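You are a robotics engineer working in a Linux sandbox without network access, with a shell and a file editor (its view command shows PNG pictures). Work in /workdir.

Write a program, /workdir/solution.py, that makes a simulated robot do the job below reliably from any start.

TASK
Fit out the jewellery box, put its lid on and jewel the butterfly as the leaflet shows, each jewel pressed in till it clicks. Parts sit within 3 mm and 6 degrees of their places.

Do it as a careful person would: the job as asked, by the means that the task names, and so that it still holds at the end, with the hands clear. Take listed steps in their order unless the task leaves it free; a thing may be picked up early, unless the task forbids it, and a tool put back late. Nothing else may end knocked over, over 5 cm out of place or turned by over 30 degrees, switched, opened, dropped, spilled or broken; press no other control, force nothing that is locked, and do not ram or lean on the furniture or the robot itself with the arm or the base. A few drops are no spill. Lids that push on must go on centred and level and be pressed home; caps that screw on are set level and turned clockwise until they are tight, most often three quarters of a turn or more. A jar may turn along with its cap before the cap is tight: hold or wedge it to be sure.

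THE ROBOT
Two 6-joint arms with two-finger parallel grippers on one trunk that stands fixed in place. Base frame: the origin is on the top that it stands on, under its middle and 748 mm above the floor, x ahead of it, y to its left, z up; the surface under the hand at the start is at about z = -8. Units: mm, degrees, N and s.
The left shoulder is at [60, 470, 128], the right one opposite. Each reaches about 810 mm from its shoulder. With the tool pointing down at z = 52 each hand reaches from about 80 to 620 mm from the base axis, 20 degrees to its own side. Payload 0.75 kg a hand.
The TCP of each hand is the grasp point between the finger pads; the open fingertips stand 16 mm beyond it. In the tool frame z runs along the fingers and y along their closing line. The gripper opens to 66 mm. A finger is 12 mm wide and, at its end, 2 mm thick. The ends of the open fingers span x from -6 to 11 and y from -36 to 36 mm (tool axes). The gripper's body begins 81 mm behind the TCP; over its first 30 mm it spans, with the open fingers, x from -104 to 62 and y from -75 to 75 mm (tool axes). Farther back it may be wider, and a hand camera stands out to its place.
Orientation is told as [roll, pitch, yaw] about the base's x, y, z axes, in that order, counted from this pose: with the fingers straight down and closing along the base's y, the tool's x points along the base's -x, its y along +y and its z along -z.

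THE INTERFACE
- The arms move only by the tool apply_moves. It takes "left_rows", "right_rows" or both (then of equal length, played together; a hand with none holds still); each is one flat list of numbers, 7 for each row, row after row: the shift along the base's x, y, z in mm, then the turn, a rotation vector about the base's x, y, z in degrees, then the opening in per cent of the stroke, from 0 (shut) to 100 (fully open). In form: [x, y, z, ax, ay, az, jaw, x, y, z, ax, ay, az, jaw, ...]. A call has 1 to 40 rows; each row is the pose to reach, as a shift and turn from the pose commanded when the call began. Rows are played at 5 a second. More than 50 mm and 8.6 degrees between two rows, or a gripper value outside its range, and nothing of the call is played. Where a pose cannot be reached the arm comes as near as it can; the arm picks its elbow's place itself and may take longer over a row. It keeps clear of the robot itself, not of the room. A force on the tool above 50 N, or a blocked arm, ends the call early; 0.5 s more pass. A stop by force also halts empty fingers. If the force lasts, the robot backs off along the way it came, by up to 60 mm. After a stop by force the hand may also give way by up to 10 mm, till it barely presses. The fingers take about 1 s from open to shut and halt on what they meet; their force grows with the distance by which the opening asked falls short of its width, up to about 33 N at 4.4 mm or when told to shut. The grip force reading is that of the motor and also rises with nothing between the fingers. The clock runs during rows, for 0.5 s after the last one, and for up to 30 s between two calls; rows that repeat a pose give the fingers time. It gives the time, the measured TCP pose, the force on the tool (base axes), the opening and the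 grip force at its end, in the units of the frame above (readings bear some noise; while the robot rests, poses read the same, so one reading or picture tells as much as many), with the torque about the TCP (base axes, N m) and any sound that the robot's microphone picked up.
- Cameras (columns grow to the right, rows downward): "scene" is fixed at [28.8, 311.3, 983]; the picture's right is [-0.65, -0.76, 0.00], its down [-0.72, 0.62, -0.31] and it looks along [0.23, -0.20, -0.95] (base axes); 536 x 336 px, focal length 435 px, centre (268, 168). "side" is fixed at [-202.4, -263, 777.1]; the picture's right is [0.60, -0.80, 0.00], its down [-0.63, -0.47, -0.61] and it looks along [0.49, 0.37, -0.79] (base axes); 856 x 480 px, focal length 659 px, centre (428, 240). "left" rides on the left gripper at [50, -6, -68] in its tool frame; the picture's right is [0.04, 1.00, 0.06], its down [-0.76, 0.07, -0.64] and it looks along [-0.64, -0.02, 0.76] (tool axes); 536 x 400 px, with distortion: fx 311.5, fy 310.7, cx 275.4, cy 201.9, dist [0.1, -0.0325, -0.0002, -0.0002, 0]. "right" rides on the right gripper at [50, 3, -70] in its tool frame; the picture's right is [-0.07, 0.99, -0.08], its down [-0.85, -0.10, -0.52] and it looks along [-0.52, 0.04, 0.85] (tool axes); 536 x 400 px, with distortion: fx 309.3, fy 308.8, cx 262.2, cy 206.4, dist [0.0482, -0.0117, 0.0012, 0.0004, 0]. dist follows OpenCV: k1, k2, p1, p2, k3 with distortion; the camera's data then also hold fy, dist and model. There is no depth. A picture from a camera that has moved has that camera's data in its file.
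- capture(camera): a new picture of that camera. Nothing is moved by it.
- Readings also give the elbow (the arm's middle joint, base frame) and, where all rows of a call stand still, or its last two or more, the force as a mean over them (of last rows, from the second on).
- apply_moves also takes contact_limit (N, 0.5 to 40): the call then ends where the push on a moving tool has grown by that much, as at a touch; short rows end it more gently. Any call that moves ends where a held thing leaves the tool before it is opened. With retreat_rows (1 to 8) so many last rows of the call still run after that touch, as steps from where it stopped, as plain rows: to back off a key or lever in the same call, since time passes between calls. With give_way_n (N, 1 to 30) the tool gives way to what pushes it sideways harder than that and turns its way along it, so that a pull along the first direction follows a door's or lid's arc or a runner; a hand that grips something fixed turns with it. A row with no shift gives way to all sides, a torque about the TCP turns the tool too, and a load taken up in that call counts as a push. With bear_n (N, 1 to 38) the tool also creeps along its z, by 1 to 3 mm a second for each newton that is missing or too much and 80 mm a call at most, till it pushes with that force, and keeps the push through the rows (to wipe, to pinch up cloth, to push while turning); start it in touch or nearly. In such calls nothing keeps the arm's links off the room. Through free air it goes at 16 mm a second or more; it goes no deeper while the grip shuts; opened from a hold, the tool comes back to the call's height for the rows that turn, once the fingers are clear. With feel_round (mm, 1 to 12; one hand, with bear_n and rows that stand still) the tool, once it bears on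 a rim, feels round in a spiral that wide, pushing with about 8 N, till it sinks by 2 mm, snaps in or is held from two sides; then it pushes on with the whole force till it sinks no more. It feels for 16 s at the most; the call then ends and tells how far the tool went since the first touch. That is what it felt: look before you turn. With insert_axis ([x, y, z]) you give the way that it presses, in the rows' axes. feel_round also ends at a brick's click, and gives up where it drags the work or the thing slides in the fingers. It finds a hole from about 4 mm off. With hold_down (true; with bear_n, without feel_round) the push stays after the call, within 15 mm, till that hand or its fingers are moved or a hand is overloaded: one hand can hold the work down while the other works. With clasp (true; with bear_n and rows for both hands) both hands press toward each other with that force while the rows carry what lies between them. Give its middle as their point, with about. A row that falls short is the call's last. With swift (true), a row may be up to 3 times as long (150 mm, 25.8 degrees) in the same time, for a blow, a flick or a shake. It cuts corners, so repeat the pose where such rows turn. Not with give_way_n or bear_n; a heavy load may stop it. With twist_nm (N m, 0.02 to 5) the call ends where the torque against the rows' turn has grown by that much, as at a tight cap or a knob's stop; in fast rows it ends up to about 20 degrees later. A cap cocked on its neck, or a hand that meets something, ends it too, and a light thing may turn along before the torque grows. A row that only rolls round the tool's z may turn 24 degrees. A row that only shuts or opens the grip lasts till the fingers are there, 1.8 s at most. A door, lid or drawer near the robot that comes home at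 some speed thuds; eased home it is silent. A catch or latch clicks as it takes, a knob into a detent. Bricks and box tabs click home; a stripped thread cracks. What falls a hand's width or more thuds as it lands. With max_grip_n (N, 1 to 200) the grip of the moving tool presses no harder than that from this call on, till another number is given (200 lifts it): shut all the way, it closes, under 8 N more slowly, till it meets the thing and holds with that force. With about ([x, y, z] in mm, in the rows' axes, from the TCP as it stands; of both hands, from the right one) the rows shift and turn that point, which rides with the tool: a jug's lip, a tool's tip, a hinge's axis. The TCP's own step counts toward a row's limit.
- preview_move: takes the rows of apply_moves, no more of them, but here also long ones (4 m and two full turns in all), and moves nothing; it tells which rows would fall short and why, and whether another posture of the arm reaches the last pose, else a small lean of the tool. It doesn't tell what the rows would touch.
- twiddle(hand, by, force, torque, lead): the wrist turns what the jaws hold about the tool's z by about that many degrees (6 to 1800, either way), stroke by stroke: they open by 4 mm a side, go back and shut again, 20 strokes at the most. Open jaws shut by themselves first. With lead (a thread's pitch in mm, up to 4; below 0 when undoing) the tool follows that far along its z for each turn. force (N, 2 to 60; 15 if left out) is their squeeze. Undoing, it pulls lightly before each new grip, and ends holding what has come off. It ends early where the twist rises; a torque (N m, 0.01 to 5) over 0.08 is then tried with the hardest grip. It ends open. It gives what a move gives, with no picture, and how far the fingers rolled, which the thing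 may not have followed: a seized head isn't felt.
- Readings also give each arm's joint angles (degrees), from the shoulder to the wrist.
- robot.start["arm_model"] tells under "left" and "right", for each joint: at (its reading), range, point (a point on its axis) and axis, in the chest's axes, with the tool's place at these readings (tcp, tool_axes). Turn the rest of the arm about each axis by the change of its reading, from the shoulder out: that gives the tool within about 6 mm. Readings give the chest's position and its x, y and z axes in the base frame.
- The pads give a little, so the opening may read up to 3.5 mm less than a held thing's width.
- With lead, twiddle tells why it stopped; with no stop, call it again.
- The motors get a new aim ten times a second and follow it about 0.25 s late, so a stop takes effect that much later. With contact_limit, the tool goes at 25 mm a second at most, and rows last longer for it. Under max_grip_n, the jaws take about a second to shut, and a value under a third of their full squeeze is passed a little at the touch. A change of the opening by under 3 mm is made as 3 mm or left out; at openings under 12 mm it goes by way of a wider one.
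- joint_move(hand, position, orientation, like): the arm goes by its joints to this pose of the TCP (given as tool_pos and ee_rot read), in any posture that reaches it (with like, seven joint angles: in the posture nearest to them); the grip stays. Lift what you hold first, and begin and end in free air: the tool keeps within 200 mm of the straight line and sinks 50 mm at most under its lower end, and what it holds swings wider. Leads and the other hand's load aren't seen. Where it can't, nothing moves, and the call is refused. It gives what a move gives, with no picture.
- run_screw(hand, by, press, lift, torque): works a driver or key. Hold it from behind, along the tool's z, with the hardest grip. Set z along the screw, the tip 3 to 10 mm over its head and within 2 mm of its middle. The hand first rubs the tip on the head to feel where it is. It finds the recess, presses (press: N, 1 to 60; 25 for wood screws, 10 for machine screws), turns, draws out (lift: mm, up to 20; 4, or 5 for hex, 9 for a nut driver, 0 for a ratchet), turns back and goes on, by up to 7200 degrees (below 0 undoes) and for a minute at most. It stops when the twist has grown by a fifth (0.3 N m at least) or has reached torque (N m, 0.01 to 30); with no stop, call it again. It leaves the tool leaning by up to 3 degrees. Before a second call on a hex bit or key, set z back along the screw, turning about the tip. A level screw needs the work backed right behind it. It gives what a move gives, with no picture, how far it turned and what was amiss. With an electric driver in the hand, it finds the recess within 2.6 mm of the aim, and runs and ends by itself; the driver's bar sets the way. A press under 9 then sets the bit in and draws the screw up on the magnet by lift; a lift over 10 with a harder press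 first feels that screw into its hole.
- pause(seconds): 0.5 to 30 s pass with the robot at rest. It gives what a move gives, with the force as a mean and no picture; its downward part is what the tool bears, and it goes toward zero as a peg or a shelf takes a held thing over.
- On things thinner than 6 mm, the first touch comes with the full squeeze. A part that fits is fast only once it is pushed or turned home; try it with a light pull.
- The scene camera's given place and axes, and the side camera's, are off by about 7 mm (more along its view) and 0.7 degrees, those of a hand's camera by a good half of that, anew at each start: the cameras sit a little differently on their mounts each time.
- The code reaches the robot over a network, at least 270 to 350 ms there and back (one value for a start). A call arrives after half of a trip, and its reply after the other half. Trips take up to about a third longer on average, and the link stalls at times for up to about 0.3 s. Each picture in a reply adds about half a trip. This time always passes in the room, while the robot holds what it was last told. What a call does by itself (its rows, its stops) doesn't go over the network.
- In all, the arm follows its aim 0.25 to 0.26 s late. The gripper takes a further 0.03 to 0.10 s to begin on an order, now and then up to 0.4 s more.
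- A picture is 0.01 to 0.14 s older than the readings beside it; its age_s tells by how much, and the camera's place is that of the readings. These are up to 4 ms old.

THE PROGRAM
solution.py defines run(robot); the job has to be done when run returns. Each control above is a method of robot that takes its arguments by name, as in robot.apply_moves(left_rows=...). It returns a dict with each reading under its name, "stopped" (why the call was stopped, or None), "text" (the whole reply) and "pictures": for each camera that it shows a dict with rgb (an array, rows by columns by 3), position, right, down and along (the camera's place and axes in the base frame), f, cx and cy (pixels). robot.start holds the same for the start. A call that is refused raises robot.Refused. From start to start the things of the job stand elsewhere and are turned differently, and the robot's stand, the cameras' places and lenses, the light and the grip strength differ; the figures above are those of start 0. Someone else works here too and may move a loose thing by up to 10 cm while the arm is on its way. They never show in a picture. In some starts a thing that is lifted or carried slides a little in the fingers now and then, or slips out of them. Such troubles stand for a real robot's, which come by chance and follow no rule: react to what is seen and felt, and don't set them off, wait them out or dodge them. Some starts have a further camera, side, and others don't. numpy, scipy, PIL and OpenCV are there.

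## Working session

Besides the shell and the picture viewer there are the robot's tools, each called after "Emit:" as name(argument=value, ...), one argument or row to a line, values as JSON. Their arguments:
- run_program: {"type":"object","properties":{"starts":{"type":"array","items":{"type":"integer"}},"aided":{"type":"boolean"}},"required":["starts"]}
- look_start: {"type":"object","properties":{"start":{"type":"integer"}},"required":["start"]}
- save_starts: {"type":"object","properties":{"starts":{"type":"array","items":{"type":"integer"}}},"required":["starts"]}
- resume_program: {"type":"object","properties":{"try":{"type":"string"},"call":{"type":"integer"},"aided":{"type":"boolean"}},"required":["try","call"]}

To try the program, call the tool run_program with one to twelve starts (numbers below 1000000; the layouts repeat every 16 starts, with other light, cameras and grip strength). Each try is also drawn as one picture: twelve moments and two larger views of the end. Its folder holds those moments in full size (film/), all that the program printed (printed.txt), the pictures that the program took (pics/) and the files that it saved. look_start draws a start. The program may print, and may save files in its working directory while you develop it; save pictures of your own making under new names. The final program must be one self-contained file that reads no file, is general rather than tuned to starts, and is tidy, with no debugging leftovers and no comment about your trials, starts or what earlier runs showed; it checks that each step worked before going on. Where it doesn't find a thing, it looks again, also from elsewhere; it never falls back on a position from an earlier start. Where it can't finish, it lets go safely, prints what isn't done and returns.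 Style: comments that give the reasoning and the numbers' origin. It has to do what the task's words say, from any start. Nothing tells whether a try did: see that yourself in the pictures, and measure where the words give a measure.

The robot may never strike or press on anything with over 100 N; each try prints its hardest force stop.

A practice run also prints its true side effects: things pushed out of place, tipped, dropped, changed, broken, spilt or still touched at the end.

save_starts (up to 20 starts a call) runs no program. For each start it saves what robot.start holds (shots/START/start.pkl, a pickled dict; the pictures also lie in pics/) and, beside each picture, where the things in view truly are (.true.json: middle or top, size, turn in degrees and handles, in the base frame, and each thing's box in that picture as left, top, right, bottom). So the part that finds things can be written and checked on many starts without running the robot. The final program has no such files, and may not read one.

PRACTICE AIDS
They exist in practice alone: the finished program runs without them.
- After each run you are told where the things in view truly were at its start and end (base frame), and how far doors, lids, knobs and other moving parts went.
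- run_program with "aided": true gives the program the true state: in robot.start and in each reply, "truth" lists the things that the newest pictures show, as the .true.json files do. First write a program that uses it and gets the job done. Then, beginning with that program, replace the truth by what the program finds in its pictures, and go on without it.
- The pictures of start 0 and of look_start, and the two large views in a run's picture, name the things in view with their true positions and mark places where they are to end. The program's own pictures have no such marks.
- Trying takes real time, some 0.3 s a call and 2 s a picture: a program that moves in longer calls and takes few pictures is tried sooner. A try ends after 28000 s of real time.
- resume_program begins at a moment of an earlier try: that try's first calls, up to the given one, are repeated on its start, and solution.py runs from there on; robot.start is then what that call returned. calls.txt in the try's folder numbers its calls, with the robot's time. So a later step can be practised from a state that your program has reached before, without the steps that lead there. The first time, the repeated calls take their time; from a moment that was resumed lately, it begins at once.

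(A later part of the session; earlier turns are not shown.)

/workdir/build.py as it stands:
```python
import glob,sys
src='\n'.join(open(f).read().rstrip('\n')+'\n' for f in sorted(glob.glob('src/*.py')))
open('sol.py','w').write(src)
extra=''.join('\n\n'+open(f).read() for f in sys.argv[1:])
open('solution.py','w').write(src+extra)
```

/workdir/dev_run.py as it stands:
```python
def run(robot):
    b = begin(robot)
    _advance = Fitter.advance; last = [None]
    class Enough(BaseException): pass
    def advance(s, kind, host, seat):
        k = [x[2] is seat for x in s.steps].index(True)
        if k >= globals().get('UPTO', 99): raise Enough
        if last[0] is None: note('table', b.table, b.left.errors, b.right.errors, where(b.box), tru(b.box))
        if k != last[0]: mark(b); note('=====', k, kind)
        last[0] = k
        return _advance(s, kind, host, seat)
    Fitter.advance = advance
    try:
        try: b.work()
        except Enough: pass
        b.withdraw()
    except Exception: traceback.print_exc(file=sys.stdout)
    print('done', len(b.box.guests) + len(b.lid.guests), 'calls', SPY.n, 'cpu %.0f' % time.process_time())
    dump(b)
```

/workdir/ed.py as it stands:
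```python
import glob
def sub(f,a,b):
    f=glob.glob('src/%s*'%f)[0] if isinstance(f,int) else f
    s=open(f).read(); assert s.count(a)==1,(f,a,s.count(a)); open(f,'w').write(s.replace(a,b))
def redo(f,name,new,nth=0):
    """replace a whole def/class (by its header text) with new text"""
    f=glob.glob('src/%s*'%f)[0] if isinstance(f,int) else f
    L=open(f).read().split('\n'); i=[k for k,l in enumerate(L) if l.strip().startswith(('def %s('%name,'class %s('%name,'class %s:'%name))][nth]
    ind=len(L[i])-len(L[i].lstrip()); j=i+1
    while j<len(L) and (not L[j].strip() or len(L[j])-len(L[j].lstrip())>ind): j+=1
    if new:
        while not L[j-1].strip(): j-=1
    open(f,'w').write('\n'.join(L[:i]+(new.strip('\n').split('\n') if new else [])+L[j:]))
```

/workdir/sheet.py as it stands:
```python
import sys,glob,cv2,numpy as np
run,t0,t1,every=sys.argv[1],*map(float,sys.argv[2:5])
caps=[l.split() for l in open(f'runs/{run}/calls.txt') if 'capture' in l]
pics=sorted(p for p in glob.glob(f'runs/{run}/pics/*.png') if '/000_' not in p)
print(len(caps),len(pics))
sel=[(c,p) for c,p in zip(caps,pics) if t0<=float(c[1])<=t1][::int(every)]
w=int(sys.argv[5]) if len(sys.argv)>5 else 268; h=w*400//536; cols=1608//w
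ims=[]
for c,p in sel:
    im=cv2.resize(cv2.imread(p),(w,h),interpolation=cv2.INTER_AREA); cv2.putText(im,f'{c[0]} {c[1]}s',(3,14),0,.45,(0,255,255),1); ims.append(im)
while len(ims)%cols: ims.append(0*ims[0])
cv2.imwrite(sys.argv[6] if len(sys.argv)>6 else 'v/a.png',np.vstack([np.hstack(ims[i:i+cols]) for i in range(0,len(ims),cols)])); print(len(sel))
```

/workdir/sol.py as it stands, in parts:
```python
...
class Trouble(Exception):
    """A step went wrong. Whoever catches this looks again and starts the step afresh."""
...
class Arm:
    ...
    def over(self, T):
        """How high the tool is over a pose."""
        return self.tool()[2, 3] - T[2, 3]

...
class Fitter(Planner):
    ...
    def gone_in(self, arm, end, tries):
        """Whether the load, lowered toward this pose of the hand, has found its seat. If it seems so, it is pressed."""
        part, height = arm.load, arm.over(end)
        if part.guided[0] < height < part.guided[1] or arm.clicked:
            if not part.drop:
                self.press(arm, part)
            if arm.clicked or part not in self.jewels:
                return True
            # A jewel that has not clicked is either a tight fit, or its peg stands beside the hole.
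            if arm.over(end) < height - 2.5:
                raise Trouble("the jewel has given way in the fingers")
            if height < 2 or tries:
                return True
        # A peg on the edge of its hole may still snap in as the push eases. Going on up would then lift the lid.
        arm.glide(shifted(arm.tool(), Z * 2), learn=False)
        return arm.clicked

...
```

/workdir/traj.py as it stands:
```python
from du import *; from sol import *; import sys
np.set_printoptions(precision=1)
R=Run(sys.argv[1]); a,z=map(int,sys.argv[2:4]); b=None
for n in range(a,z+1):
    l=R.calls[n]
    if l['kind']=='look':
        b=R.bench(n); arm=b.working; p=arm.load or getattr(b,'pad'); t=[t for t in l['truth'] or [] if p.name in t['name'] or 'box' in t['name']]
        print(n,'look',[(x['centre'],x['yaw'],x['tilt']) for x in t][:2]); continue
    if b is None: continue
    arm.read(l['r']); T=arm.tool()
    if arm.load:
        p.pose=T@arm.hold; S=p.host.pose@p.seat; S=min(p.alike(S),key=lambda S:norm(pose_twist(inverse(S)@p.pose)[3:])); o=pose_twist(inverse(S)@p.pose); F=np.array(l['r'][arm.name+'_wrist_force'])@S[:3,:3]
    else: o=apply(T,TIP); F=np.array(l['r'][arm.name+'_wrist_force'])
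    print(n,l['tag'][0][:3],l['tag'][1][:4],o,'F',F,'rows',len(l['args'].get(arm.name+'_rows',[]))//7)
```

View /workdir/v/a.png

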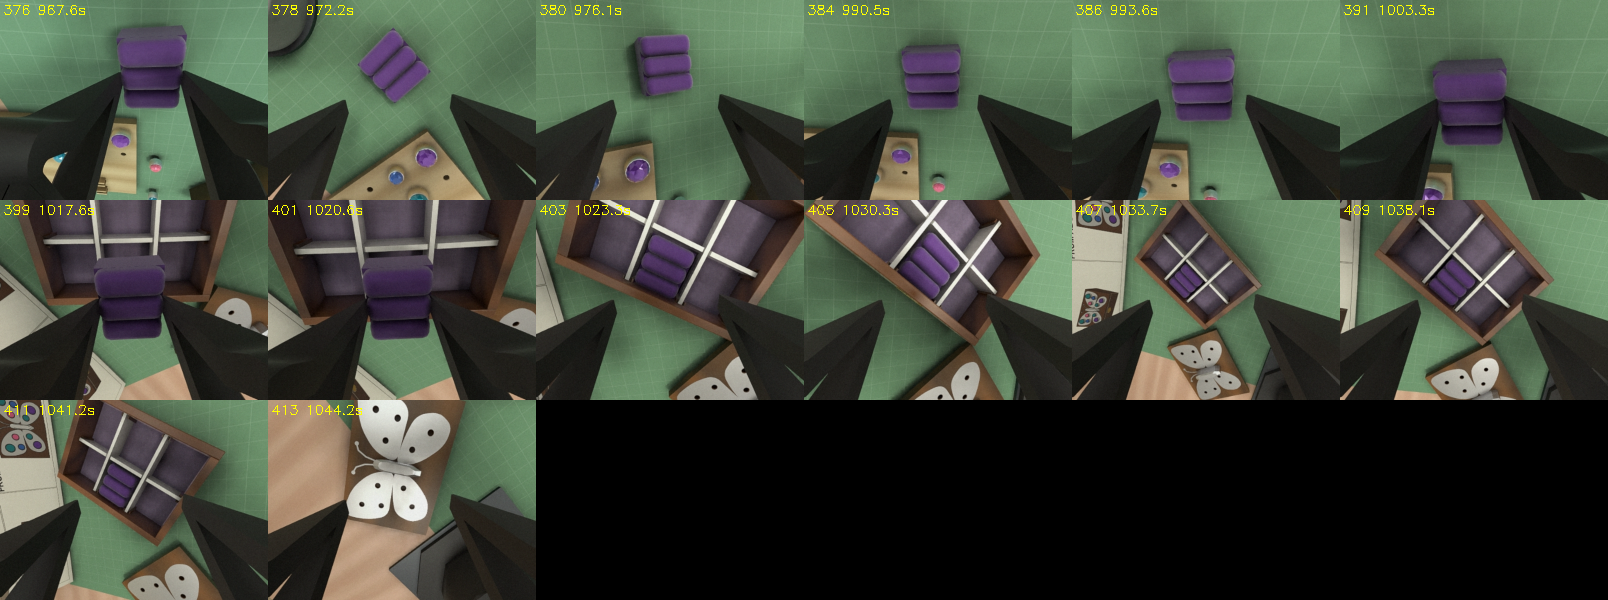

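View /workdir/v/b.png

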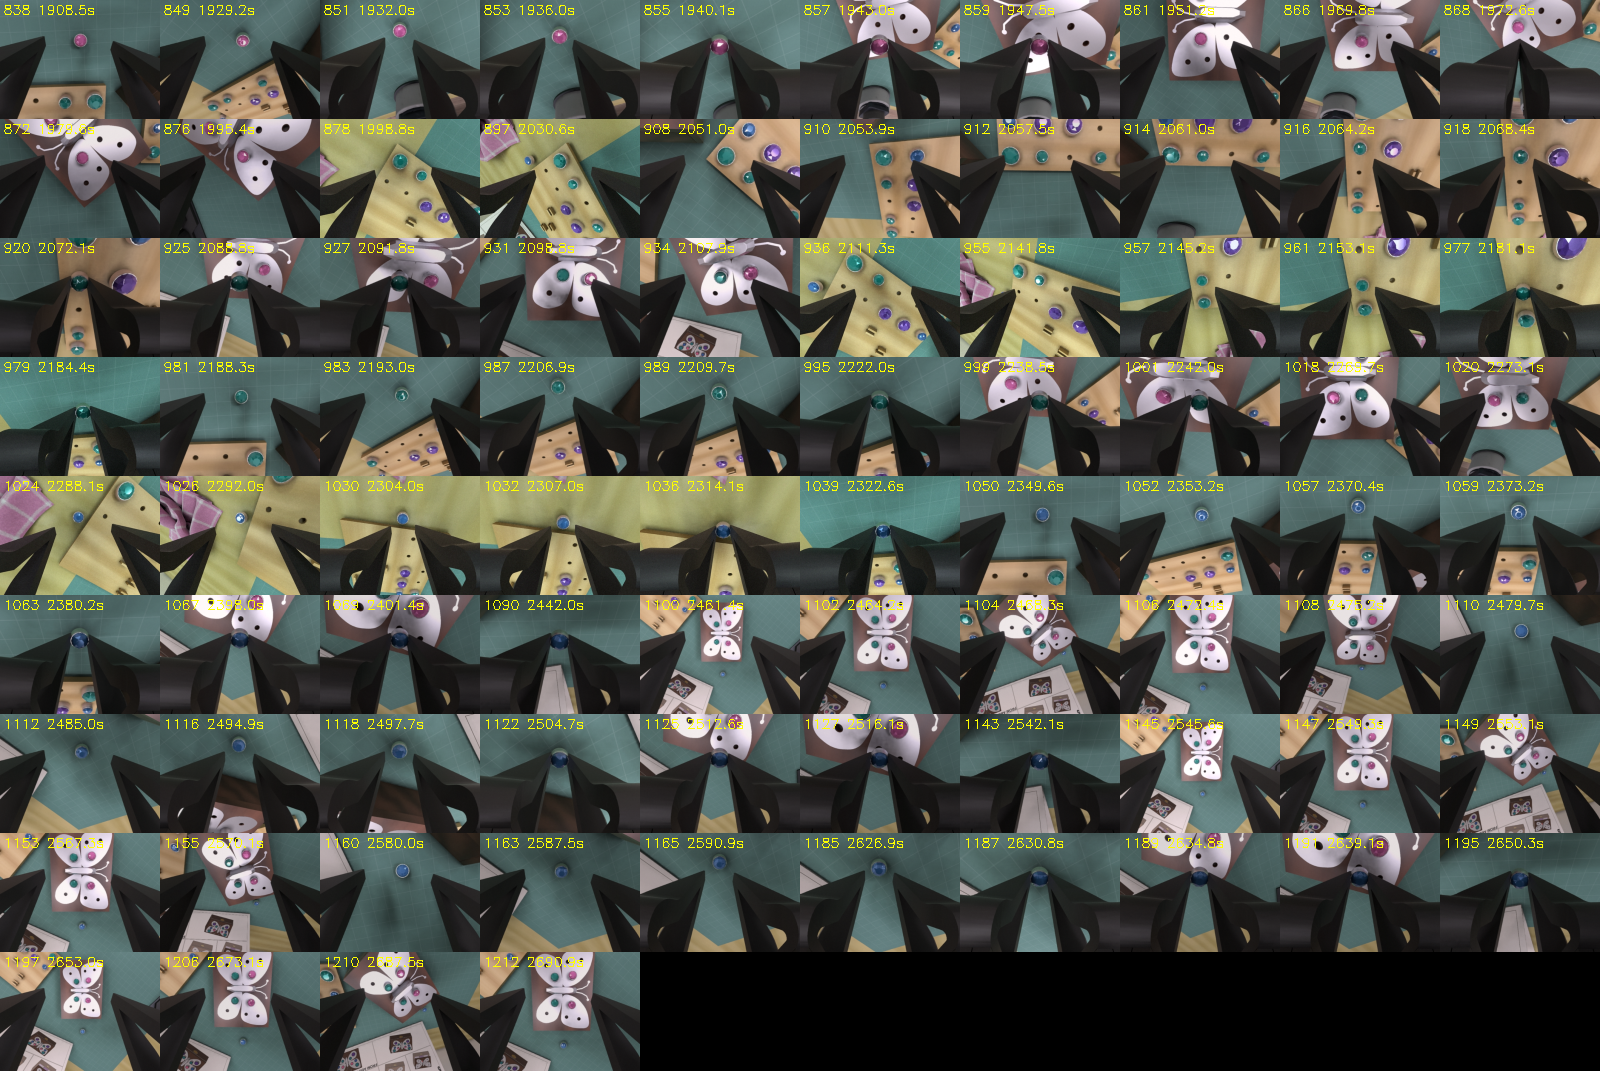

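```bash
cd /workdir && sed -i "s|if '/000_' not in p)|if '/000_' not in p); pics.sort(key=lambda p:int(p.split('/')[-1].split('_')[0]))|" sheet.py && ls runs/040_start278/pics | sort -n | tail -2; sed -n 388,402p runs/040_start278/calls.txt | tr '\n' ';'; python3 sheet.py 040_start278 965 1075 1 268 v/a.png; python3 sheet.py 040_start269 1440 2420 1 160 v/b.png
```

```text
1051_left.json
1051_left.png
388 999.1 s apply_moves;389 1001.5 s apply_moves;390 1003.0 s apply_moves;391 1003.3 s capture;392 1006.4 s apply_moves;393 1008.4 s apply_moves;394 1009.6 s apply_moves;395 1010.9 s apply_moves;396 1011.9 s joint_move;397 1014.0 s apply_moves;398 1017.3 s apply_moves;399 1017.6 s capture;400 1020.2 s apply_moves;401 1020.6 s capture;402 1022.9 s apply_moves;279 279
17
316 316
102
```

View /workdir/v/a.png

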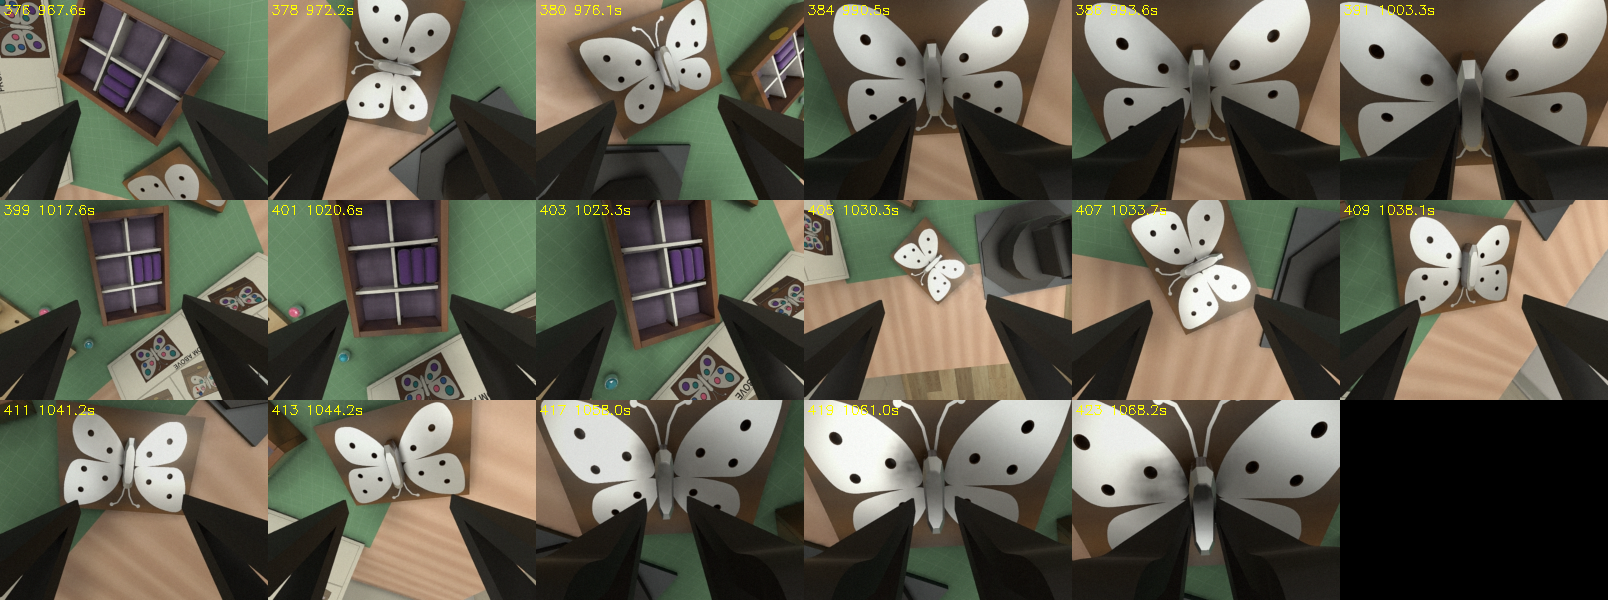

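View /workdir/v/b.png

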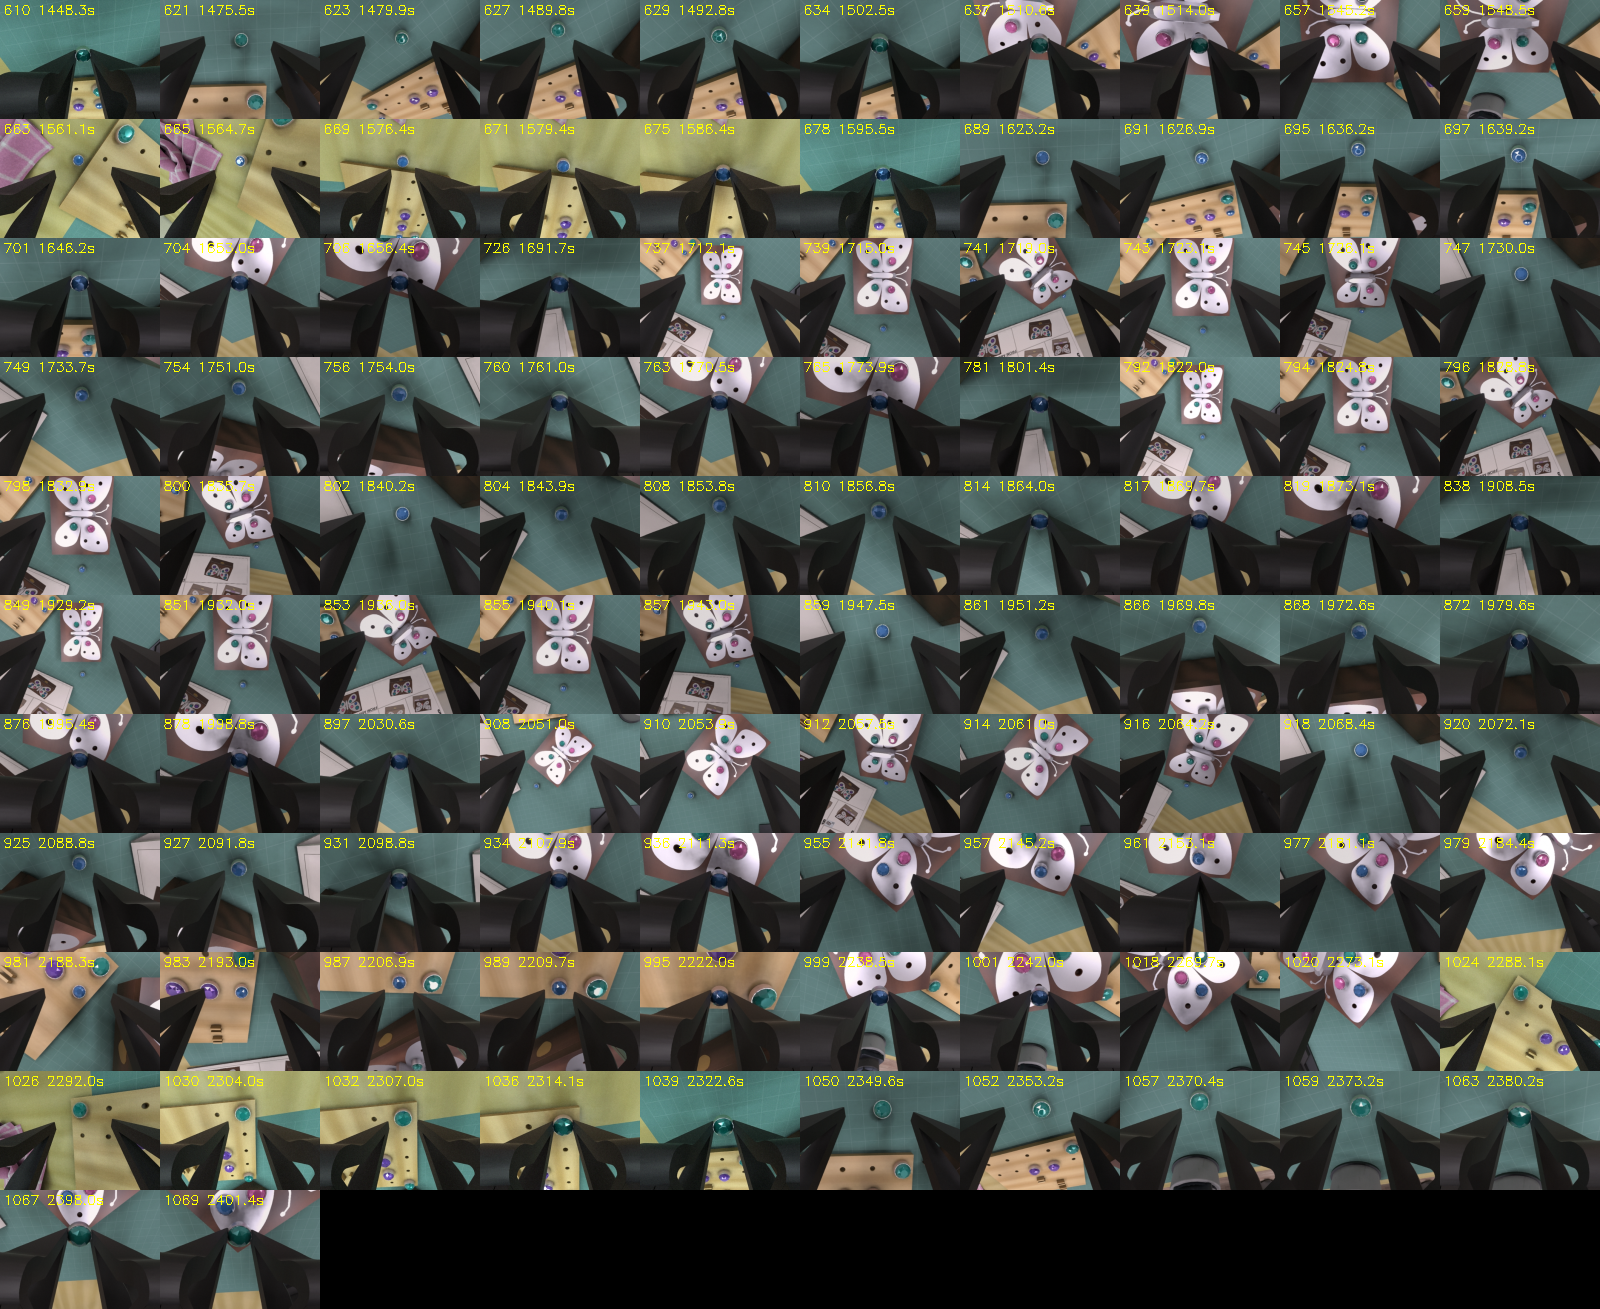

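```bash
cd /workdir && cat dev_log.py | head -120; grep -l "given way" runs/03*/printed.txt runs/02[5-9]*/printed.txt | while read f; do echo $f $(grep -c "given way" $f); done
```

```text
import pickle, time, traceback, zlib, base64, io, sys
np.set_printoptions(precision=1, suppress=True, linewidth=200)
LOG, MARKS, NOTES = [], {}, []
class Spy:
    def __init__(s, robot):
        s.r = robot; s.start = robot.start; s.Refused = robot.Refused; s.truth = robot.start.get('truth'); s.n = 0; s.t = 0
    def __getattr__(s, k):
        f = getattr(s.r, k)
        def g(**a):
            r = f(**a); s.n += 1; s.t = r.get('time_s', s.t)
            if k == 'capture': s.pic = r['pictures'][a['camera']]; s.truth = r.get('truth')
            else:
                LOG.append(dict(kind=k, n=s.n, args=a, tag=tags(), r={x: y for x, y in r.items() if x not in ('pictures', 'truth')}))
                for x in r['text'].split('\n'):
                    if 'heard' in x: note(x)
                if r['stopped']: note('STOPPED', r['stopped'], tags())
            return r
        return g
def tags():
    f = sys._getframe(2); tag = []
    while f and len(tag) < 7:
        if f.f_code.co_name not in ('wrapped', 'play', 'follow'): tag.append(f.f_code.co_name)
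        f = f.f_back
    return tag
def note(*a):
    NOTES.append('%d %.0fs ' % (SPY.n, SPY.t) + ' '.join('%.2f' % x if isinstance(x, float) else str(x) for x in a))
_look = Arm.look
def look(self):
    v = _look(self)
    p = dict(self.robot.pic); p['rgb'] = cv2.imencode('.png', np.asarray(p['rgb']))[1]
    v.n = self.robot.n
    LOG.append(dict(kind='look', n=self.robot.n, h=self.name, pic=p, truth=self.robot.truth, q=v.q, gap=v.gap, pose=v.pose, tag=tags(), state=freeze(BENCH)))
    return v
Arm.look = look
class Freezer(pickle.Pickler):
    def persistent_id(s, o):
        if isinstance(o, Spy): return 'SPY'
        if isinstance(o, View): return 'NOTHING'
        if isinstance(o, type) and globals().get(o.__name__) is o and o.__module__ == Arm.__module__: return o.__name__
class Thawer(pickle.Unpickler):
    def persistent_load(s, k): return globals().get(k)
def freeze(b):
    f = io.BytesIO(); s, b.sightings = b.sightings, []; Freezer(f).dump(b); b.sightings = s; return f.getvalue()
def mark(b, label=''):
    MARKS[b.robot.n] = freeze(b); note('MARK', label)
def dump(b):
    mark(b, 'end'); pickle.dump(dict(log=LOG, marks=MARKS), open('log.pkl', 'wb')); open('notes.txt', 'w').write('\n'.join(NOTES) + '\n')
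def begin(robot):
    global SPY, BENCH
    SPY = Spy(robot)
    if 'RESUME' in globals():
        SPY.n = RESUME[0]; BENCH = Thawer(io.BytesIO(zlib.decompress(base64.b64decode(RESUME[1])))).load()
    else: BENCH = Fitter(SPY)
    return BENCH
def tru(part):
    T = [t for t in SPY.truth or [] if t['name'].endswith(part.name)]
    if not T or part.pose is None: return ''
    t = min(T, key=lambda t: norm(t['centre'] - part.pose[:3, 3]))
    return 'TRUE %s %s y%d t%d' % (t['name'][:9], np.array(t['centre'], int), t['yaw'], t['tilt'])
def where(p): return 'None' if p.pose is None else '%s y%.0f t%.0f' % (p.pose[:3, 3], heading(p.pose[:3, 0]), tilt(p.pose))
def watch(cls, name, after, before=lambda *a, **k: None):
    f = getattr(cls, name)
    def wrapped(*a, **k):
        m = before(*a, **k); r = f(*a, **k); note(name, *after(r, m, *a, **k)); return r
    setattr(cls, name, wrapped)
_best_fit = best_fit
def best_fit(fits, least):
    global LAST
    f = _best_fit(fits, least); g = f or max(fits, key=lambda f: f.share, default=None)
    LAST = g and '%.2f/%d %s' % (g.share, g.found, g.values[:6]); return f
_trouble = Trouble.__init__
def trouble_init(s, *a): note('TROUBLE', *a); _trouble(s, *a)
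Trouble.__init__ = trouble_init
watch(Thing, 'track', lambda r, m, t, v, d, *_: (t.name, d, r or 'FAILED', LAST))
watch(Stock, 'find_clasp', lambda r, m, b: (np.array([b.box.clasp_votes(v) * 10 for t, v, _ in b.sightings if t is b.box]),))
watch(Part, 'in_host', lambda r, m, *a: (LAST,)); watch(Jewel, 'in_host', lambda r, m, *a: (LAST,))
watch(Arm, 'lower', lambda r, m, a, T, *_: ('from', m, 'to', (apply(a.tool(), TIP) - apply(T, TIP)) @ rot_z(heading(T[:3, 0])), 'push', a.push), lambda a, T, *_: (apply(a.tool(), TIP) - apply(T, TIP)) @ rot_z(heading(T[:3, 0])))
watch(Stock, 'inspect', lambda r, m, b, p, a: (a.name, r or 'FAILED', [k[:9] for k in p.kinds], where(p), tru(p), 'off %s' % p.off_seat() if p.host and norm(p.off_seat()[:3]) < 30 else ''))
watch(Stock, 'locate', lambda r, m, b, t, *a: (t.name, where(t), tru(t)))
watch(Stock, 'take_stock', lambda r, m, b, *a, **k: ('; '.join('%s %s' % (t.name, 'LOST' if t.lost else where(t)) for t in (b.board, *b.dividers) if not getattr(t, 'done', 0)), ' '.join('%s%d' % (j.pose[:2, 3].astype(int), len(j.kinds)) for j in b.jewels if not j.done)))
watch(Planner, 'plan', lambda r, m, b, p: (r[0].name, 'lean', r[1].lean, 'at', apply(r[1].pose, TIP), 'cost', r[2].cost, 'open', r[2].opening, 'direct' if r[3] else 'VIA TABLE', '%.1fs' % (time.process_time() - m)), lambda *a: time.process_time())
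watch(Fitter, 'check_hold', lambda r, m, b, a, v, **k: ('gap', a.gap, LAST, '' if r else 'UNSEEN', 'slid', (a.hold - inverse(a.grasp.pose))[:3, 3], pose_twist(a.hold @ a.grasp.pose)[3:], tru(a.load)))
watch(Fitter, 'press', lambda r, m, b, a, p: ('push', LOG[-2]['r'][a.name + '_wrist_force'][2], 'off', apply(inverse(p.host.pose @ p.seat), (a.tool() @ a.hold)[:3, 3] if a.load else apply(a.tool(), TIP) - Z * p.hull[:, 2].max()), 'clicks', int(a.clicked)))
watch(Fitter, 'push_home', lambda r, m, b, p: (p.name, 'ok' if p.pressed else 'JAMMED'))
watch(Bench, 'adjust', lambda r, m, b: (r or 'FAILED', len(b.sightings)))
```

```bash
cd /workdir && grep -c "given way" runs/*/printed.txt runs/*/notes.txt | grep -v ":0"; python3 build.py dev_log.py dev_run.py
```

```text
runs/040_start269/printed.txt:5
```

Emit:
run_program(
  starts=[269,211],
  aided=true,
)

```text
start 269: the program ran to its end; ended at 2274 s after 971 calls; force stops 0; side effects: none; picture: runs/041_start269/film.png
truly, at the start (base frame, mm): walnut jewellery box middle [263.0, 137.0, 21.0], turned 44.0 degrees; butterfly lid middle [284.0, 441.0, 15.0], turned -148.0 degrees; long divider middle [342.0, -87.0, 22.0], turned 93.0 degrees; short divider middle [370.0, -44.0, 22.0], turned 93.0 degrees; short divider middle [400.0, -42.0, 22.0], turned -87.0 degrees; purple ring pad middle [445.0, -211.0, 12.0], turned -41.0 degrees; large teal jewel middle [250.0, -7.0, 12.0], turned -103.0 degrees; large teal jewel middle [258.0, -175.0, 12.0], turned 58.0 degrees; small pink jewel middle [254.0, -91.0, 11.0], turned 5.0 degrees; small pink jewel middle [298.0, -131.0, 11.0], turned 100.0 degrees; small blue jewel middle [292.0, -5.0, 11.0], turned -87.0 degrees; small blue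 jewel middle [326.0, -208.0, 6.0], turned -53.0 degrees; large purple jewel middle [296.0, -89.0, 12.0], turned -51.0 degrees; large purple jewel middle [294.0, -47.0, 12.0], turned 5.0 degrees; small teal jewel middle [252.0, -49.0, 11.0], turned -44.0 degrees; small teal jewel middle [256.0, -133.0, 11.0], turned -161.0 degrees
truly, at the end (base frame, mm): walnut jewellery box middle [314.0, 138.0, 21.0], turned 44.0 degrees; butterfly lid middle [313.0, 138.0, 59.0], turned 44.0 degrees; long divider middle [314.0, 138.0, 20.0], turned 44.0 degrees; short divider middle [335.0, 157.0, 20.0], turned 134.0 degrees; short divider middle [293.0, 117.0, 20.0], turned -46.0 degrees; purple ring pad middle [336.0, 116.0, 22.0], turned -136.0 degrees; large teal jewel middle [250.0, -7.0, 12.0], turned -103.0 degrees; large teal jewel middle [259.0, -175.0, 12.0], turned 58.0 degrees; small pink jewel middle [246.0, 247.0, 6.0], turned 126.0 degrees; small pink jewel middle [298.0, -131.0, 11.0], turned 100.0 degrees; small blue jewel middle [292.0, -5.0, 11.0], turned -87.0 degrees; small blue jewel middle [326.0, -208.0, 6.0], turned -53.0 degrees; large purple jewel middle [296.0, -89.0, 12.0], turned -51.0 degrees; large purple jewel middle [294.0, -47.0, 12.0], turned 5.0 degrees; small teal jewel middle [252.0, -49.0, 11.0], turned -44.0 degrees; small teal jewel middle [256.0, -133.0, 11.0], turned -161.0 degrees
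the jewel has given way in the fingers; looking again
the jewel has given way in the fingers; looking again
the jewel has given way in the fingers; looking again
the jewel has given way in the fingers; looking again
the jewel has given way in the fingers; looking again
the jewel has given way in the fingers; looking again
the jewel has given way in the fingers; looking again
done 5 calls 971 cpu 102

start 211: the program ran to its end; ended at 1955 s after 802 calls; force stops 0; side effects: none; picture: runs/041_start211/film.png
truly, at the start (base frame, mm): walnut jewellery box middle [291.0, 21.0, 19.0], turned -154.0 degrees; butterfly lid middle [212.0, 249.0, 12.0], turned -12.0 degrees; long divider middle [323.0, -256.0, 19.0], turned 95.0 degrees; short divider middle [349.0, -211.0, 19.0], turned 95.0 degrees; short divider middle [378.0, -209.0, 19.0], turned 95.0 degrees; purple ring pad middle [377.0, -304.0, 21.0], turned 97.0 degrees; large teal jewel middle [229.0, -129.0, 4.0], turned 102.0 degrees; large teal jewel middle [277.0, -260.0, 9.0], turned -87.0 degrees; small pink jewel middle [231.0, -223.0, 9.0], turned 17.0 degrees; small pink jewel middle [239.0, -306.0, 9.0], turned 93.0 degrees; small blue jewel middle [269.0, -177.0, 9.0], turned 46.0 degrees; small blue jewel middle [285.0, -344.0, 9.0], turned 178.0 degrees; large purple jewel middle [243.0, -348.0, 9.0], turned 152.0 degrees; large purple jewel middle [273.0, -219.0, 9.0], turned 146.0 degrees; small teal jewel middle [281.0, -302.0, 9.0], turned 4.0 degrees; small teal jewel middle [235.0, -264.0, 9.0], turned 104.0 degrees
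truly, at the end (base frame, mm): walnut jewellery box middle [291.0, 24.0, 19.0], turned -154.0 degrees; butterfly lid middle [292.0, 24.0, 56.0], turned -154.0 degrees; long divider middle [291.0, 24.0, 18.0], turned -154.0 degrees; short divider middle [317.0, 36.0, 18.0], turned 116.0 degrees; short divider middle [265.0, 11.0, 18.0], turned -64.0 degrees; purple ring pad middle [280.0, 50.0, 19.0], turned 26.0 degrees; large teal jewel middle [364.0, 16.0, 58.0], turned -98.0 degrees; large teal jewel middle [252.0, -37.0, 58.0], turned -106.0 degrees; small pink jewel middle [327.0, 19.0, 58.0], turned 88.0 degrees; small pink jewel middle [273.0, -7.0, 58.0], turned -167.0 degrees; small blue jewel middle [244.0, -10.0, 58.0], turned -34.0 degrees; small blue jewel middle [348.0, 40.0, 58.0], turned 100.0 degrees; large purple jewel middle [322.0, 76.0, 58.0], turned -137.0 degrees; large purple jewel middle [232.0, 33.0, 58.0], turned 22.0 degrees; small teal jewel middle [308.0, 49.0, 58.0], turned -90.0 degrees; small teal jewel middle [261.0, 27.0, 58.0], turned 9.0 degrees
done 15 calls 802 cpu 85
```

```bash
cd /workdir && cp final_v2.py solution.py; for s in 269 211; do echo == $s; sed -n '/===== 5/,$p' runs/041_start$s/notes.txt | grep -B2 " press \|TROUBLE\|=====" | grep "lower\|press\|TROUBLE\|=====\|heard" | cut -c1-110; done
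```

```text
== 269
467 1175s ===== 5 small pink jewel
498 1257s lower from [-0.4  0.5  7.3] to [ 0.7  1.4 -0.1] push 17.60
507 1270s press push 42.40 off [ 0.  -0.5 -3.5] clicks 0
507 1270s TROUBLE the jewel has given way in the fingers
526 1305s ===== 4 lid
547 1347s ===== 5 small pink jewel
576 1420s lower from [-0.6 -0.4  7.1] to [0.3 0.9 1.1] push 20.50
584 1431s press push 43.20 off [-0.3 -0.6 -3.3] clicks 0
584 1431s TROUBLE the jewel has given way in the fingers
601 1465s ===== 4 lid
622 1507s ===== 5 small pink jewel
648 1564s lower from [-0.4  0.2  5.6] to [-0.   1.   0.8] push 16.40
656 1575s press push 44.80 off [ 0.1 -0.2 -3.2] clicks 0
656 1575s TROUBLE the jewel has given way in the fingers
674 1610s ===== 4 lid
695 1651s ===== 5 small pink jewel
724 1727s lower from [1.1 0.1 6.1] to [0.5 0.8 0. ] push 19.10
732 1739s press push 42.80 off [ 0.  -0.2 -2.8] clicks 0
732 1739s TROUBLE the jewel has given way in the fingers
750 1774s ===== 4 lid
771 1815s ===== 5 small pink jewel
799 1889s lower from [-0.2 -0.3  6.6] to [0.  0.6 0.1] push 17.30
807 1900s press push 40.60 off [ 0.2  0.3 -2.6] clicks 0
807 1900s TROUBLE the jewel has given way in the fingers
824 1931s ===== 4 lid
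845 1973s ===== 5 small pink jewel
873 2046s lower from [-0.3  0.2  6.5] to [0.  0.8 0.6] push 18.40
881 2058s press push 41.00 off [ 0.2  0.1 -3.1] clicks 0
881 2058s TROUBLE the jewel has given way in the fingers
901 2105s ===== 4 lid
922 2151s ===== 5 small pink jewel
950 2225s lower from [0.  0.3 6.6] to [0.6 0.4 0.6] push 15.20
958 2236s press push 41.00 off [-0.1 -0.4 -2.2] clicks 0
958 2236s TROUBLE the jewel has given way in the fingers
== 211
359 911s ===== 5 small pink jewel
388 979s heard: snap
389 981s lower from [-0.4 -0.2  6.8] to [ 1.  -0.2 -0.8] push 13.90
391 984s press push 12.00 off [-1.  -0.2 -0.7] clicks 1
398 996s ===== 6 small pink jewel
422 1054s heard: snap
426 1062s lower from [0.6 0.3 2.3] to [-0.7  0.  -2.6] push 16.70
428 1064s press push 14.80 off [-0.7  0.1 -2.6] clicks 1
435 1086s ===== 7 small teal jewel
469 1175s heard: snap
472 1181s lower from [-0.2  0.1  4. ] to [ 1.   0.4 -3.4] push 16.90
474 1184s press push 7.30 off [-1.  -0.5 -3.4] clicks 1
481 1209s ===== 8 small teal jewel
513 1287s heard: snap
514 1289s lower from [-0.1 -0.1  5.8] to [-1.4 -0.2 -2.3] push 9.20
516 1292s press push 14.90 off [-1.2 -0.3 -2.3] clicks 1
523 1311s ===== 9 small blue jewel
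552 1383s heard: snap
555 1389s lower from [ 0.5 -0.6  7.8] to [ 1.6 -0.1 -4.1] push 16.40
557 1392s press push 11.80 off [-1.3 -0.2 -4. ] clicks 1
564 1403s ===== 10 small blue jewel
594 1470s heard: snap
597 1476s lower from [ 0.4 -0.2  5.4] to [-2.  -0.3 -2.8] push 15.60
599 1479s press push 14.20 off [-1.9 -0.9 -2.8] clicks 1
606 1500s ===== 11 large teal jewel
638 1574s heard: snap
639 1576s lower from [-0.2  0.3  7.6] to [ 0.5 -0.3  0.6] push 17.00
641 1579s press push 11.90 off [-0.4 -0.5  0.6] clicks 1
648 1591s ===== 12 large teal jewel
679 1667s heard: snap
681 1672s lower from [ 0.1 -0.4  6.6] to [ 1.  -0.3 -1.1] push 16.80
683 1675s press push 12.50 off [-0.6 -0.7 -1.1] clicks 1
690 1696s ===== 13 large purple jewel
721 1773s heard: snap
722 1776s lower from [ 0.2 -0.5  7.1] to [0.3 0.4 0.1] push 10.80
724 1778s press push 5.60 off [-0.5 -0.2  0.1] clicks 1
731 1800s ===== 14 large purple jewel
785 1921s heard: snap
787 1924s lower from [ 0.1 -0.4  6.7] to [ 0.4  1.1 -0.6] push 16.20
789 1927s press push 9.50 off [-0.3  1.2 -0.7] clicks 1
796 1941s ===== 4 lid
```

```bash
cd /workdir && export OMP_NUM_THREADS=1; awk '$1>=467 && $1<=602' runs/041_start269/notes.txt | cut -c1-190; python3 traj.py 041_start269 486 512 | tail -28;  python3 traj.py 041_start269 566 588 | tail -20
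```

```text
467 1175s take_stock board [332.2 -89.1  -3.7] y-87 t0 [ 261 -177]2 [253  -6]2 [257 -91]1 [296 -48]1 [300 -91]1 [ 302 -133]1 [ 259 -135]2 [255 -48]2 [ 330 -208]1 [296  -4]1 [ 336 -294]5 [515
467 1175s MARK 
467 1175s ===== 5 small pink jewel
473 1197s inspect left True ['small pin'] [259.6 -92.2  11. ] y-0 t0 TRUE small pin [255 -91  11] y5 t0 
473 1197s plan left lean 10 at [-0.3  0.  -1.7] cost 17.65 open 28.00 direct 2.0s
477 1208s track jewel 3 True 1.00/41 [-0.2  0.1  0.  -0.  -0.   0. ]
479 1210s track jewel 1 True 0.90/37 [ 0.2  0.   0.  -0.   0.   0. ]
482 1219s lower from [ 0.6 -1.6  1.3] to [ 0.6 -1.6  1.3] push 3.60
484 1220s check_hold gap 16.00 0.75/21 [0.1 0.1 0.  0.  0.1 0. ]  slid [-0.7  0.1  1. ] [ 0.  -0.2  0. ] TRUE small pin [254 -92  11] y3 t1
488 1239s check_hold gap 16.20 0.72/21 [ 0.2 -0.1  0.6  0.  -0.1  0. ]  slid [-0.5  0.   1.6] [ 0.  -0.3  0. ] TRUE small pin [322 169 116] y-59 t1
488 1239s track lid 3 True 1.00/130 [-0.1 -0.1  0.3  0.   0.  -0.1]
490 1242s check_hold gap 16.20 0.62/18 [ 0.1 -0.   0.1 -0.  -0.1 -0. ] UNSEEN slid [-0.5  0.   1.6] [ 0.  -0.3  0. ] TRUE small pin [322 171  77] y-59 t1
490 1242s track lid 1 True 0.87/91 [-0.  -0.1 -0.1  0.  -0.  -0. ]
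498 1257s lower from [-0.4  0.5  7.3] to [ 0.7  1.4 -0.1] push 17.60
507 1270s press push 42.40 off [ 0.  -0.5 -3.5] clicks 0
507 1270s TROUBLE the jewel has given way in the fingers
510 1277s check_hold gap 16.20 0.50/14 [-0.   0.  -1.9 -0.   0.  -0. ] UNSEEN slid [-0.5  0.   1.6] [ 0.  -0.3  0. ] TRUE small pin [245 247  38] y-114 t1
516 1287s lower from [-0.6 -0.1  5.9] to [-0.6  1.1 -5. ] push 21.00
526 1305s track lid 4 True 1.00/601 [-0.1 -0.2  0.1 -0.  -0.   0.1]
526 1305s locate lid [318.7 135.7  56. ] y44 t0 TRUE butterfly [314 137  59] y44 t0
526 1305s MARK 
526 1305s ===== 4 lid
530 1312s inspect left True ['lid'] [318.8 135.8  56. ] y44 t0 TRUE butterfly [314 137  59] y44 t0 off [ 0.1 -0.3  0.1 -0.1  0.1  0.1]
547 1347s take_stock board [331.8 -89.3  -3.8] y-87 t0 [ 261 -177]2 [253  -6]2 [249 245]1 [296 -48]1 [300 -91]1 [ 302 -133]1 [ 259 -135]2 [255 -48]2 [ 330 -208]1 [296  -4]1 [ 336 -294]5 [515
547 1347s MARK 
547 1347s ===== 5 small pink jewel
552 1362s inspect left True ['small pin'] [250.1 245.4   6.1] y-0 t0 TRUE small pin [245 247   6] y-114 t0 
552 1362s plan left lean 0 at [ 0.   0.  -1.7] cost 0.00 open 28.00 direct 0.6s
556 1377s track jewel 3 True 0.94/45 [-0.1 -0.1  0.  -0.  -0.  -0. ]
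558 1380s track jewel 1 True 0.78/38 [ 0.5  0.   0.  -0.   0.  -0. ]
560 1386s lower from [-0.1  1.  -0. ] to [-0.1  1.  -0. ] push 5.50
562 1387s check_hold gap 16.20 0.95/19 [ 0.4  0.   0.  -0.  -0.2  0. ]  slid [ 0.7  0.  -0.2] [-0.  -0.1  0. ] TRUE small pin [245 247   6] y-114 t0
566 1401s check_hold gap 16.20 1.00/21 [-0.1 -0.   0.1 -0.  -0.2  0. ]  slid [ 0.7 -0.  -0.1] [-0.  -0.4  0. ] TRUE small pin [322 173 115] y64 t0
566 1401s track lid 3 True 1.00/121 [-0.1 -0.  -0.1 -0.   0.   0. ]
568 1404s check_hold gap 16.20 1.00/21 [-0.  -0.   0.1 -0.  -0.1  0. ]  slid [ 0.6 -0.   0. ] [-0.  -0.4  0. ] TRUE small pin [322 173  75] y65 t0
568 1404s track lid 1 True 0.84/79 [ 0.2  0.1 -0.1 -0.  -0.  -0.1]
576 1420s lower from [-0.6 -0.4  7.1] to [0.3 0.9 1.1] push 20.50
584 1431s press push 43.20 off [-0.3 -0.6 -3.3] clicks 0
584 1431s TROUBLE the jewel has given way in the fingers
587 1438s check_hold gap 16.20 1.00/19 [-0.1  0.  -3.7 -0.  -0.   0. ]  slid [ 0.6  0.  -3.7] [-0.  -0.4  0. ] TRUE small pin [246 247  35] y8 t0
591 1446s lower from [0.8 0.6 6.1] to [0.3 1.1 0.1] push 12.90
601 1465s track lid 4 True 1.00/587 [ 0.2 -0.4 -0.  -0.   0.   0. ]
601 1465s locate lid [318.8 136.3  55.9] y44 t0 TRUE butterfly [314 137  59] y44 t0
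601 1465s MARK 
601 1465s ===== 4 lid
488 look [([315.0, 137.0, 21.0], 44.0, 0), ([250.0, -7.0, 12.0], -103.0, 0)]
489 gli trav [-0.5 -0.5 17.   0.3  0.2 -0. ] F [-1.5 -1.8  5.3] rows 10
490 look [([315.0, 137.0, 21.0], 44.0, 0), ([250.0, -7.0, 12.0], -103.0, 0)]
491 gli seat [ 0.1 -1.2  9.9  0.2  0.1  0.1] F [-0.8 -2.   4.6] rows 5
492 set seat [ 0.   0.6  9.5 -0.   0.1  0.1] F [-2.2 -3.   5. ] rows 9
493 gli seat [ 0.3 -0.5  7.2 -0.1  0.1  0.2] F [-0.1  1.2  2.6] rows 3
494 gli lowe [ 0.4 -0.3  4.7 -0.2  0.1  0.2] F [-1.6 -2.7  4.8] rows 3
495 gli lowe [ 0.2 -0.3  2.  -0.1  0.1 -0.3] F [-0.5 -2.   5.4] rows 4
496 gli lowe [-0.3 -0.6  0.2 -0.3  0.2 -0.2] F [-0.4 -2.3  7.8] rows 4
497 gli lowe [-0.7 -1.  -0.1 -0.4  0.4 -0.1] F [-0.8 -1.7 15.4] rows 4
498 gli lowe [-0.8 -1.4 -0.2 -0.5  0.6  0.2] F [ 3.6  4.2 17.6] rows 6
499 bea pres [-0.8 -1.4 -0.2 -0.5  0.6  0.2] F [ 2.5  4.4 10.4] rows 3
500 bea pres [-0.9 -1.3 -0.2 -0.4  0.7  0.3] F [ 1.3  1.9 14.2] rows 3
501 bea pres [-0.9 -1.3 -0.5 -0.4  0.6  0.3] F [-2.  -3.3 21.6] rows 3
502 bea pres [-1.1 -1.  -1.6 -0.3  0.7  0.2] F [-0.4 -0.8 22.5] rows 3
503 bea pres [-0.5 -0.9 -3.7  0.   0.6  0.1] F [-1.  -2.6 26.9] rows 3
504 bea pres [-0.6 -0.9 -3.8  0.   0.7  0.1] F [ 0.9  2.8 32.6] rows 3
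505 bea pres [-0.6 -0.9 -3.7  0.1  0.9  0. ] F [ 2.5  6.7 37.3] rows 3
506 bea pres [-0.6 -0.9 -3.8  0.1  0.9  0. ] F [ 2.5  4.8 42.4] rows 3
507 bea pres [-0.4 -0.5 -3.6  0.4  1.1  0.1] F [ 2.1  5.1 -0.5] rows 3
508 gli rise [-1.5 -1.2 51.3  0.5  1.3  0.1] F [ 0.3 -0.4 -8.2] rows 11
509 swi trav [-56.6  90.6 -27.4   0.    0.    6.1] F [ 0.8 -1.2  4.7] rows 12
510 look [([315.0, 137.0, 21.0], 44.0, 0), ([250.0, -7.0, 12.0], -103.0, 0)]
511 gli set_ [-56.   90.9 -48.5   0.   -0.1   6.5] F [ 1.5 -1.4  5.6] rows 8
512 gli lowe [-56.3  91.3 -51.7   0.   -0.    6.6] F [ 1.3 -1.8  4.6] rows 3
569 gli seat [-1.   0.5  9.6  0.3  0.2 -0.2] F [-0.5 -0.4  4.5] rows 4
570 set seat [ 0.7  0.3 10.1  0.1 -0.1 -0.1] F [-1.3 -1.5  4.3] rows 9
571 set seat [ 0.5  0.  10.1 -0.   0.1  0. ] F [-0.5 -1.9  4.8] rows 9
572 gli seat [0.8 0.3 7.1 0.1 0.  0. ] F [-1.5 -2.5  4.8] rows 4
573 gli lowe [ 0.3 -0.2  3.7  0.1  0.1  0.1] F [-0.7 -2.4  4.1] rows 3
574 gli lowe [-0.  -0.6  1.3  0.1  0.1  0.1] F [-2.1 -3.4 11.2] rows 3
575 gli lowe [-0.  -0.7  1.2 -0.2  0.2  0.1] F [-0.2 -2.6 15.3] rows 4
576 gli lowe [-0.2 -1.   1.1 -0.4  0.2 -0. ] F [ 0.2  0.3 20.5] rows 5
577 bea pres [-0.2 -1.1  1.1 -0.5  0.3 -0. ] F [-2.8 -5.7  9.8] rows 3
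578 bea pres [-0.2 -1.1  1.1 -0.4  0.4 -0. ] F [ 0.7  3.  12.6] rows 3
579 bea pres [-0.2 -1.1  1.1 -0.4  0.4 -0. ] F [-1.8 -4.  22.5] rows 3
580 bea pres [-0.3 -0.7 -1.5 -0.   0.5  0. ] F [-1.  -0.7 20.9] rows 3
581 bea pres [-0.3 -0.6 -3.3  0.1  0.5  0. ] F [-0.4 -2.4 27.3] rows 3
582 bea pres [-0.3 -0.5 -3.3  0.1  0.6  0. ] F [ 2.2  3.8 32.9] rows 3
583 bea pres [-0.3 -0.5 -3.4  0.1  0.6  0. ] F [-1.3 -3.5 43.2] rows 3
584 bea pres [-0.3 -0.7 -3.2  0.1  0.8  0. ] F [-1.1 -6.4  7.4] rows 3
585 gli rise [-0.3 -1.2 48.7  0.2  0.7  0.1] F [-0.3 -0.7 -7.3] rows 11
586 swi trav [-77.7  73.3 -29.   -0.1  -0.1   0.9] F [ 1.1 -1.5  5.4] rows 14
587 look [([315.0, 137.0, 21.0], 44.0, 0), ([250.0, -7.0, 12.0], -103.0, 0)]
588 gli set_ [-79.2  72.5 -52.    0.2   0.    1.2] F [ 1.  -1.2  5.3] rows 8
```

```bash
cd /workdir && export OMP_NUM_THREADS=1 && python3 - <<'E'
from ed import *
sub(80,"""            # A jewel that has not clicked is either a tight fit, or its peg stands beside the hole.
            if arm.over(end) < height - 2.5:
                raise Trouble("the jewel has given way in the fingers")
            if height < 2 or tries:
                return True
""","""            # A jewel that has not clicked is either a tight fit, or its peg stands beside the hole. A weak grip slides
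            # down it till the fingertips meet the lid: by 4 mm in the one case and by 8 mm in the other.
            if arm.over(end) < height - 6:
                raise Trouble("the jewel has given way in the fingers")
            if arm.over(end) < 2 or tries:
                return True
""")
E
cat mkres.py; python3 mkres.py 041_start269 467 && python3 build.py dev_log.py res.py dev_run.py; awk 'length>120{print FILENAME": "FNR}' src/*.py
```

```text
# mkres.py run call -> res.py holding the state at that mark or look
import sys,pickle,zlib,base64
D=pickle.load(open(f'runs/{sys.argv[1]}/log.pkl','rb')); n=int(sys.argv[2])
st=D['marks'].get(n) or [l for l in D['log'] if l['n']==n][0]['state']
open('res.py','w').write('RESUME = %d, %r\n'%(n,base64.b64encode(zlib.compress(st))))
```

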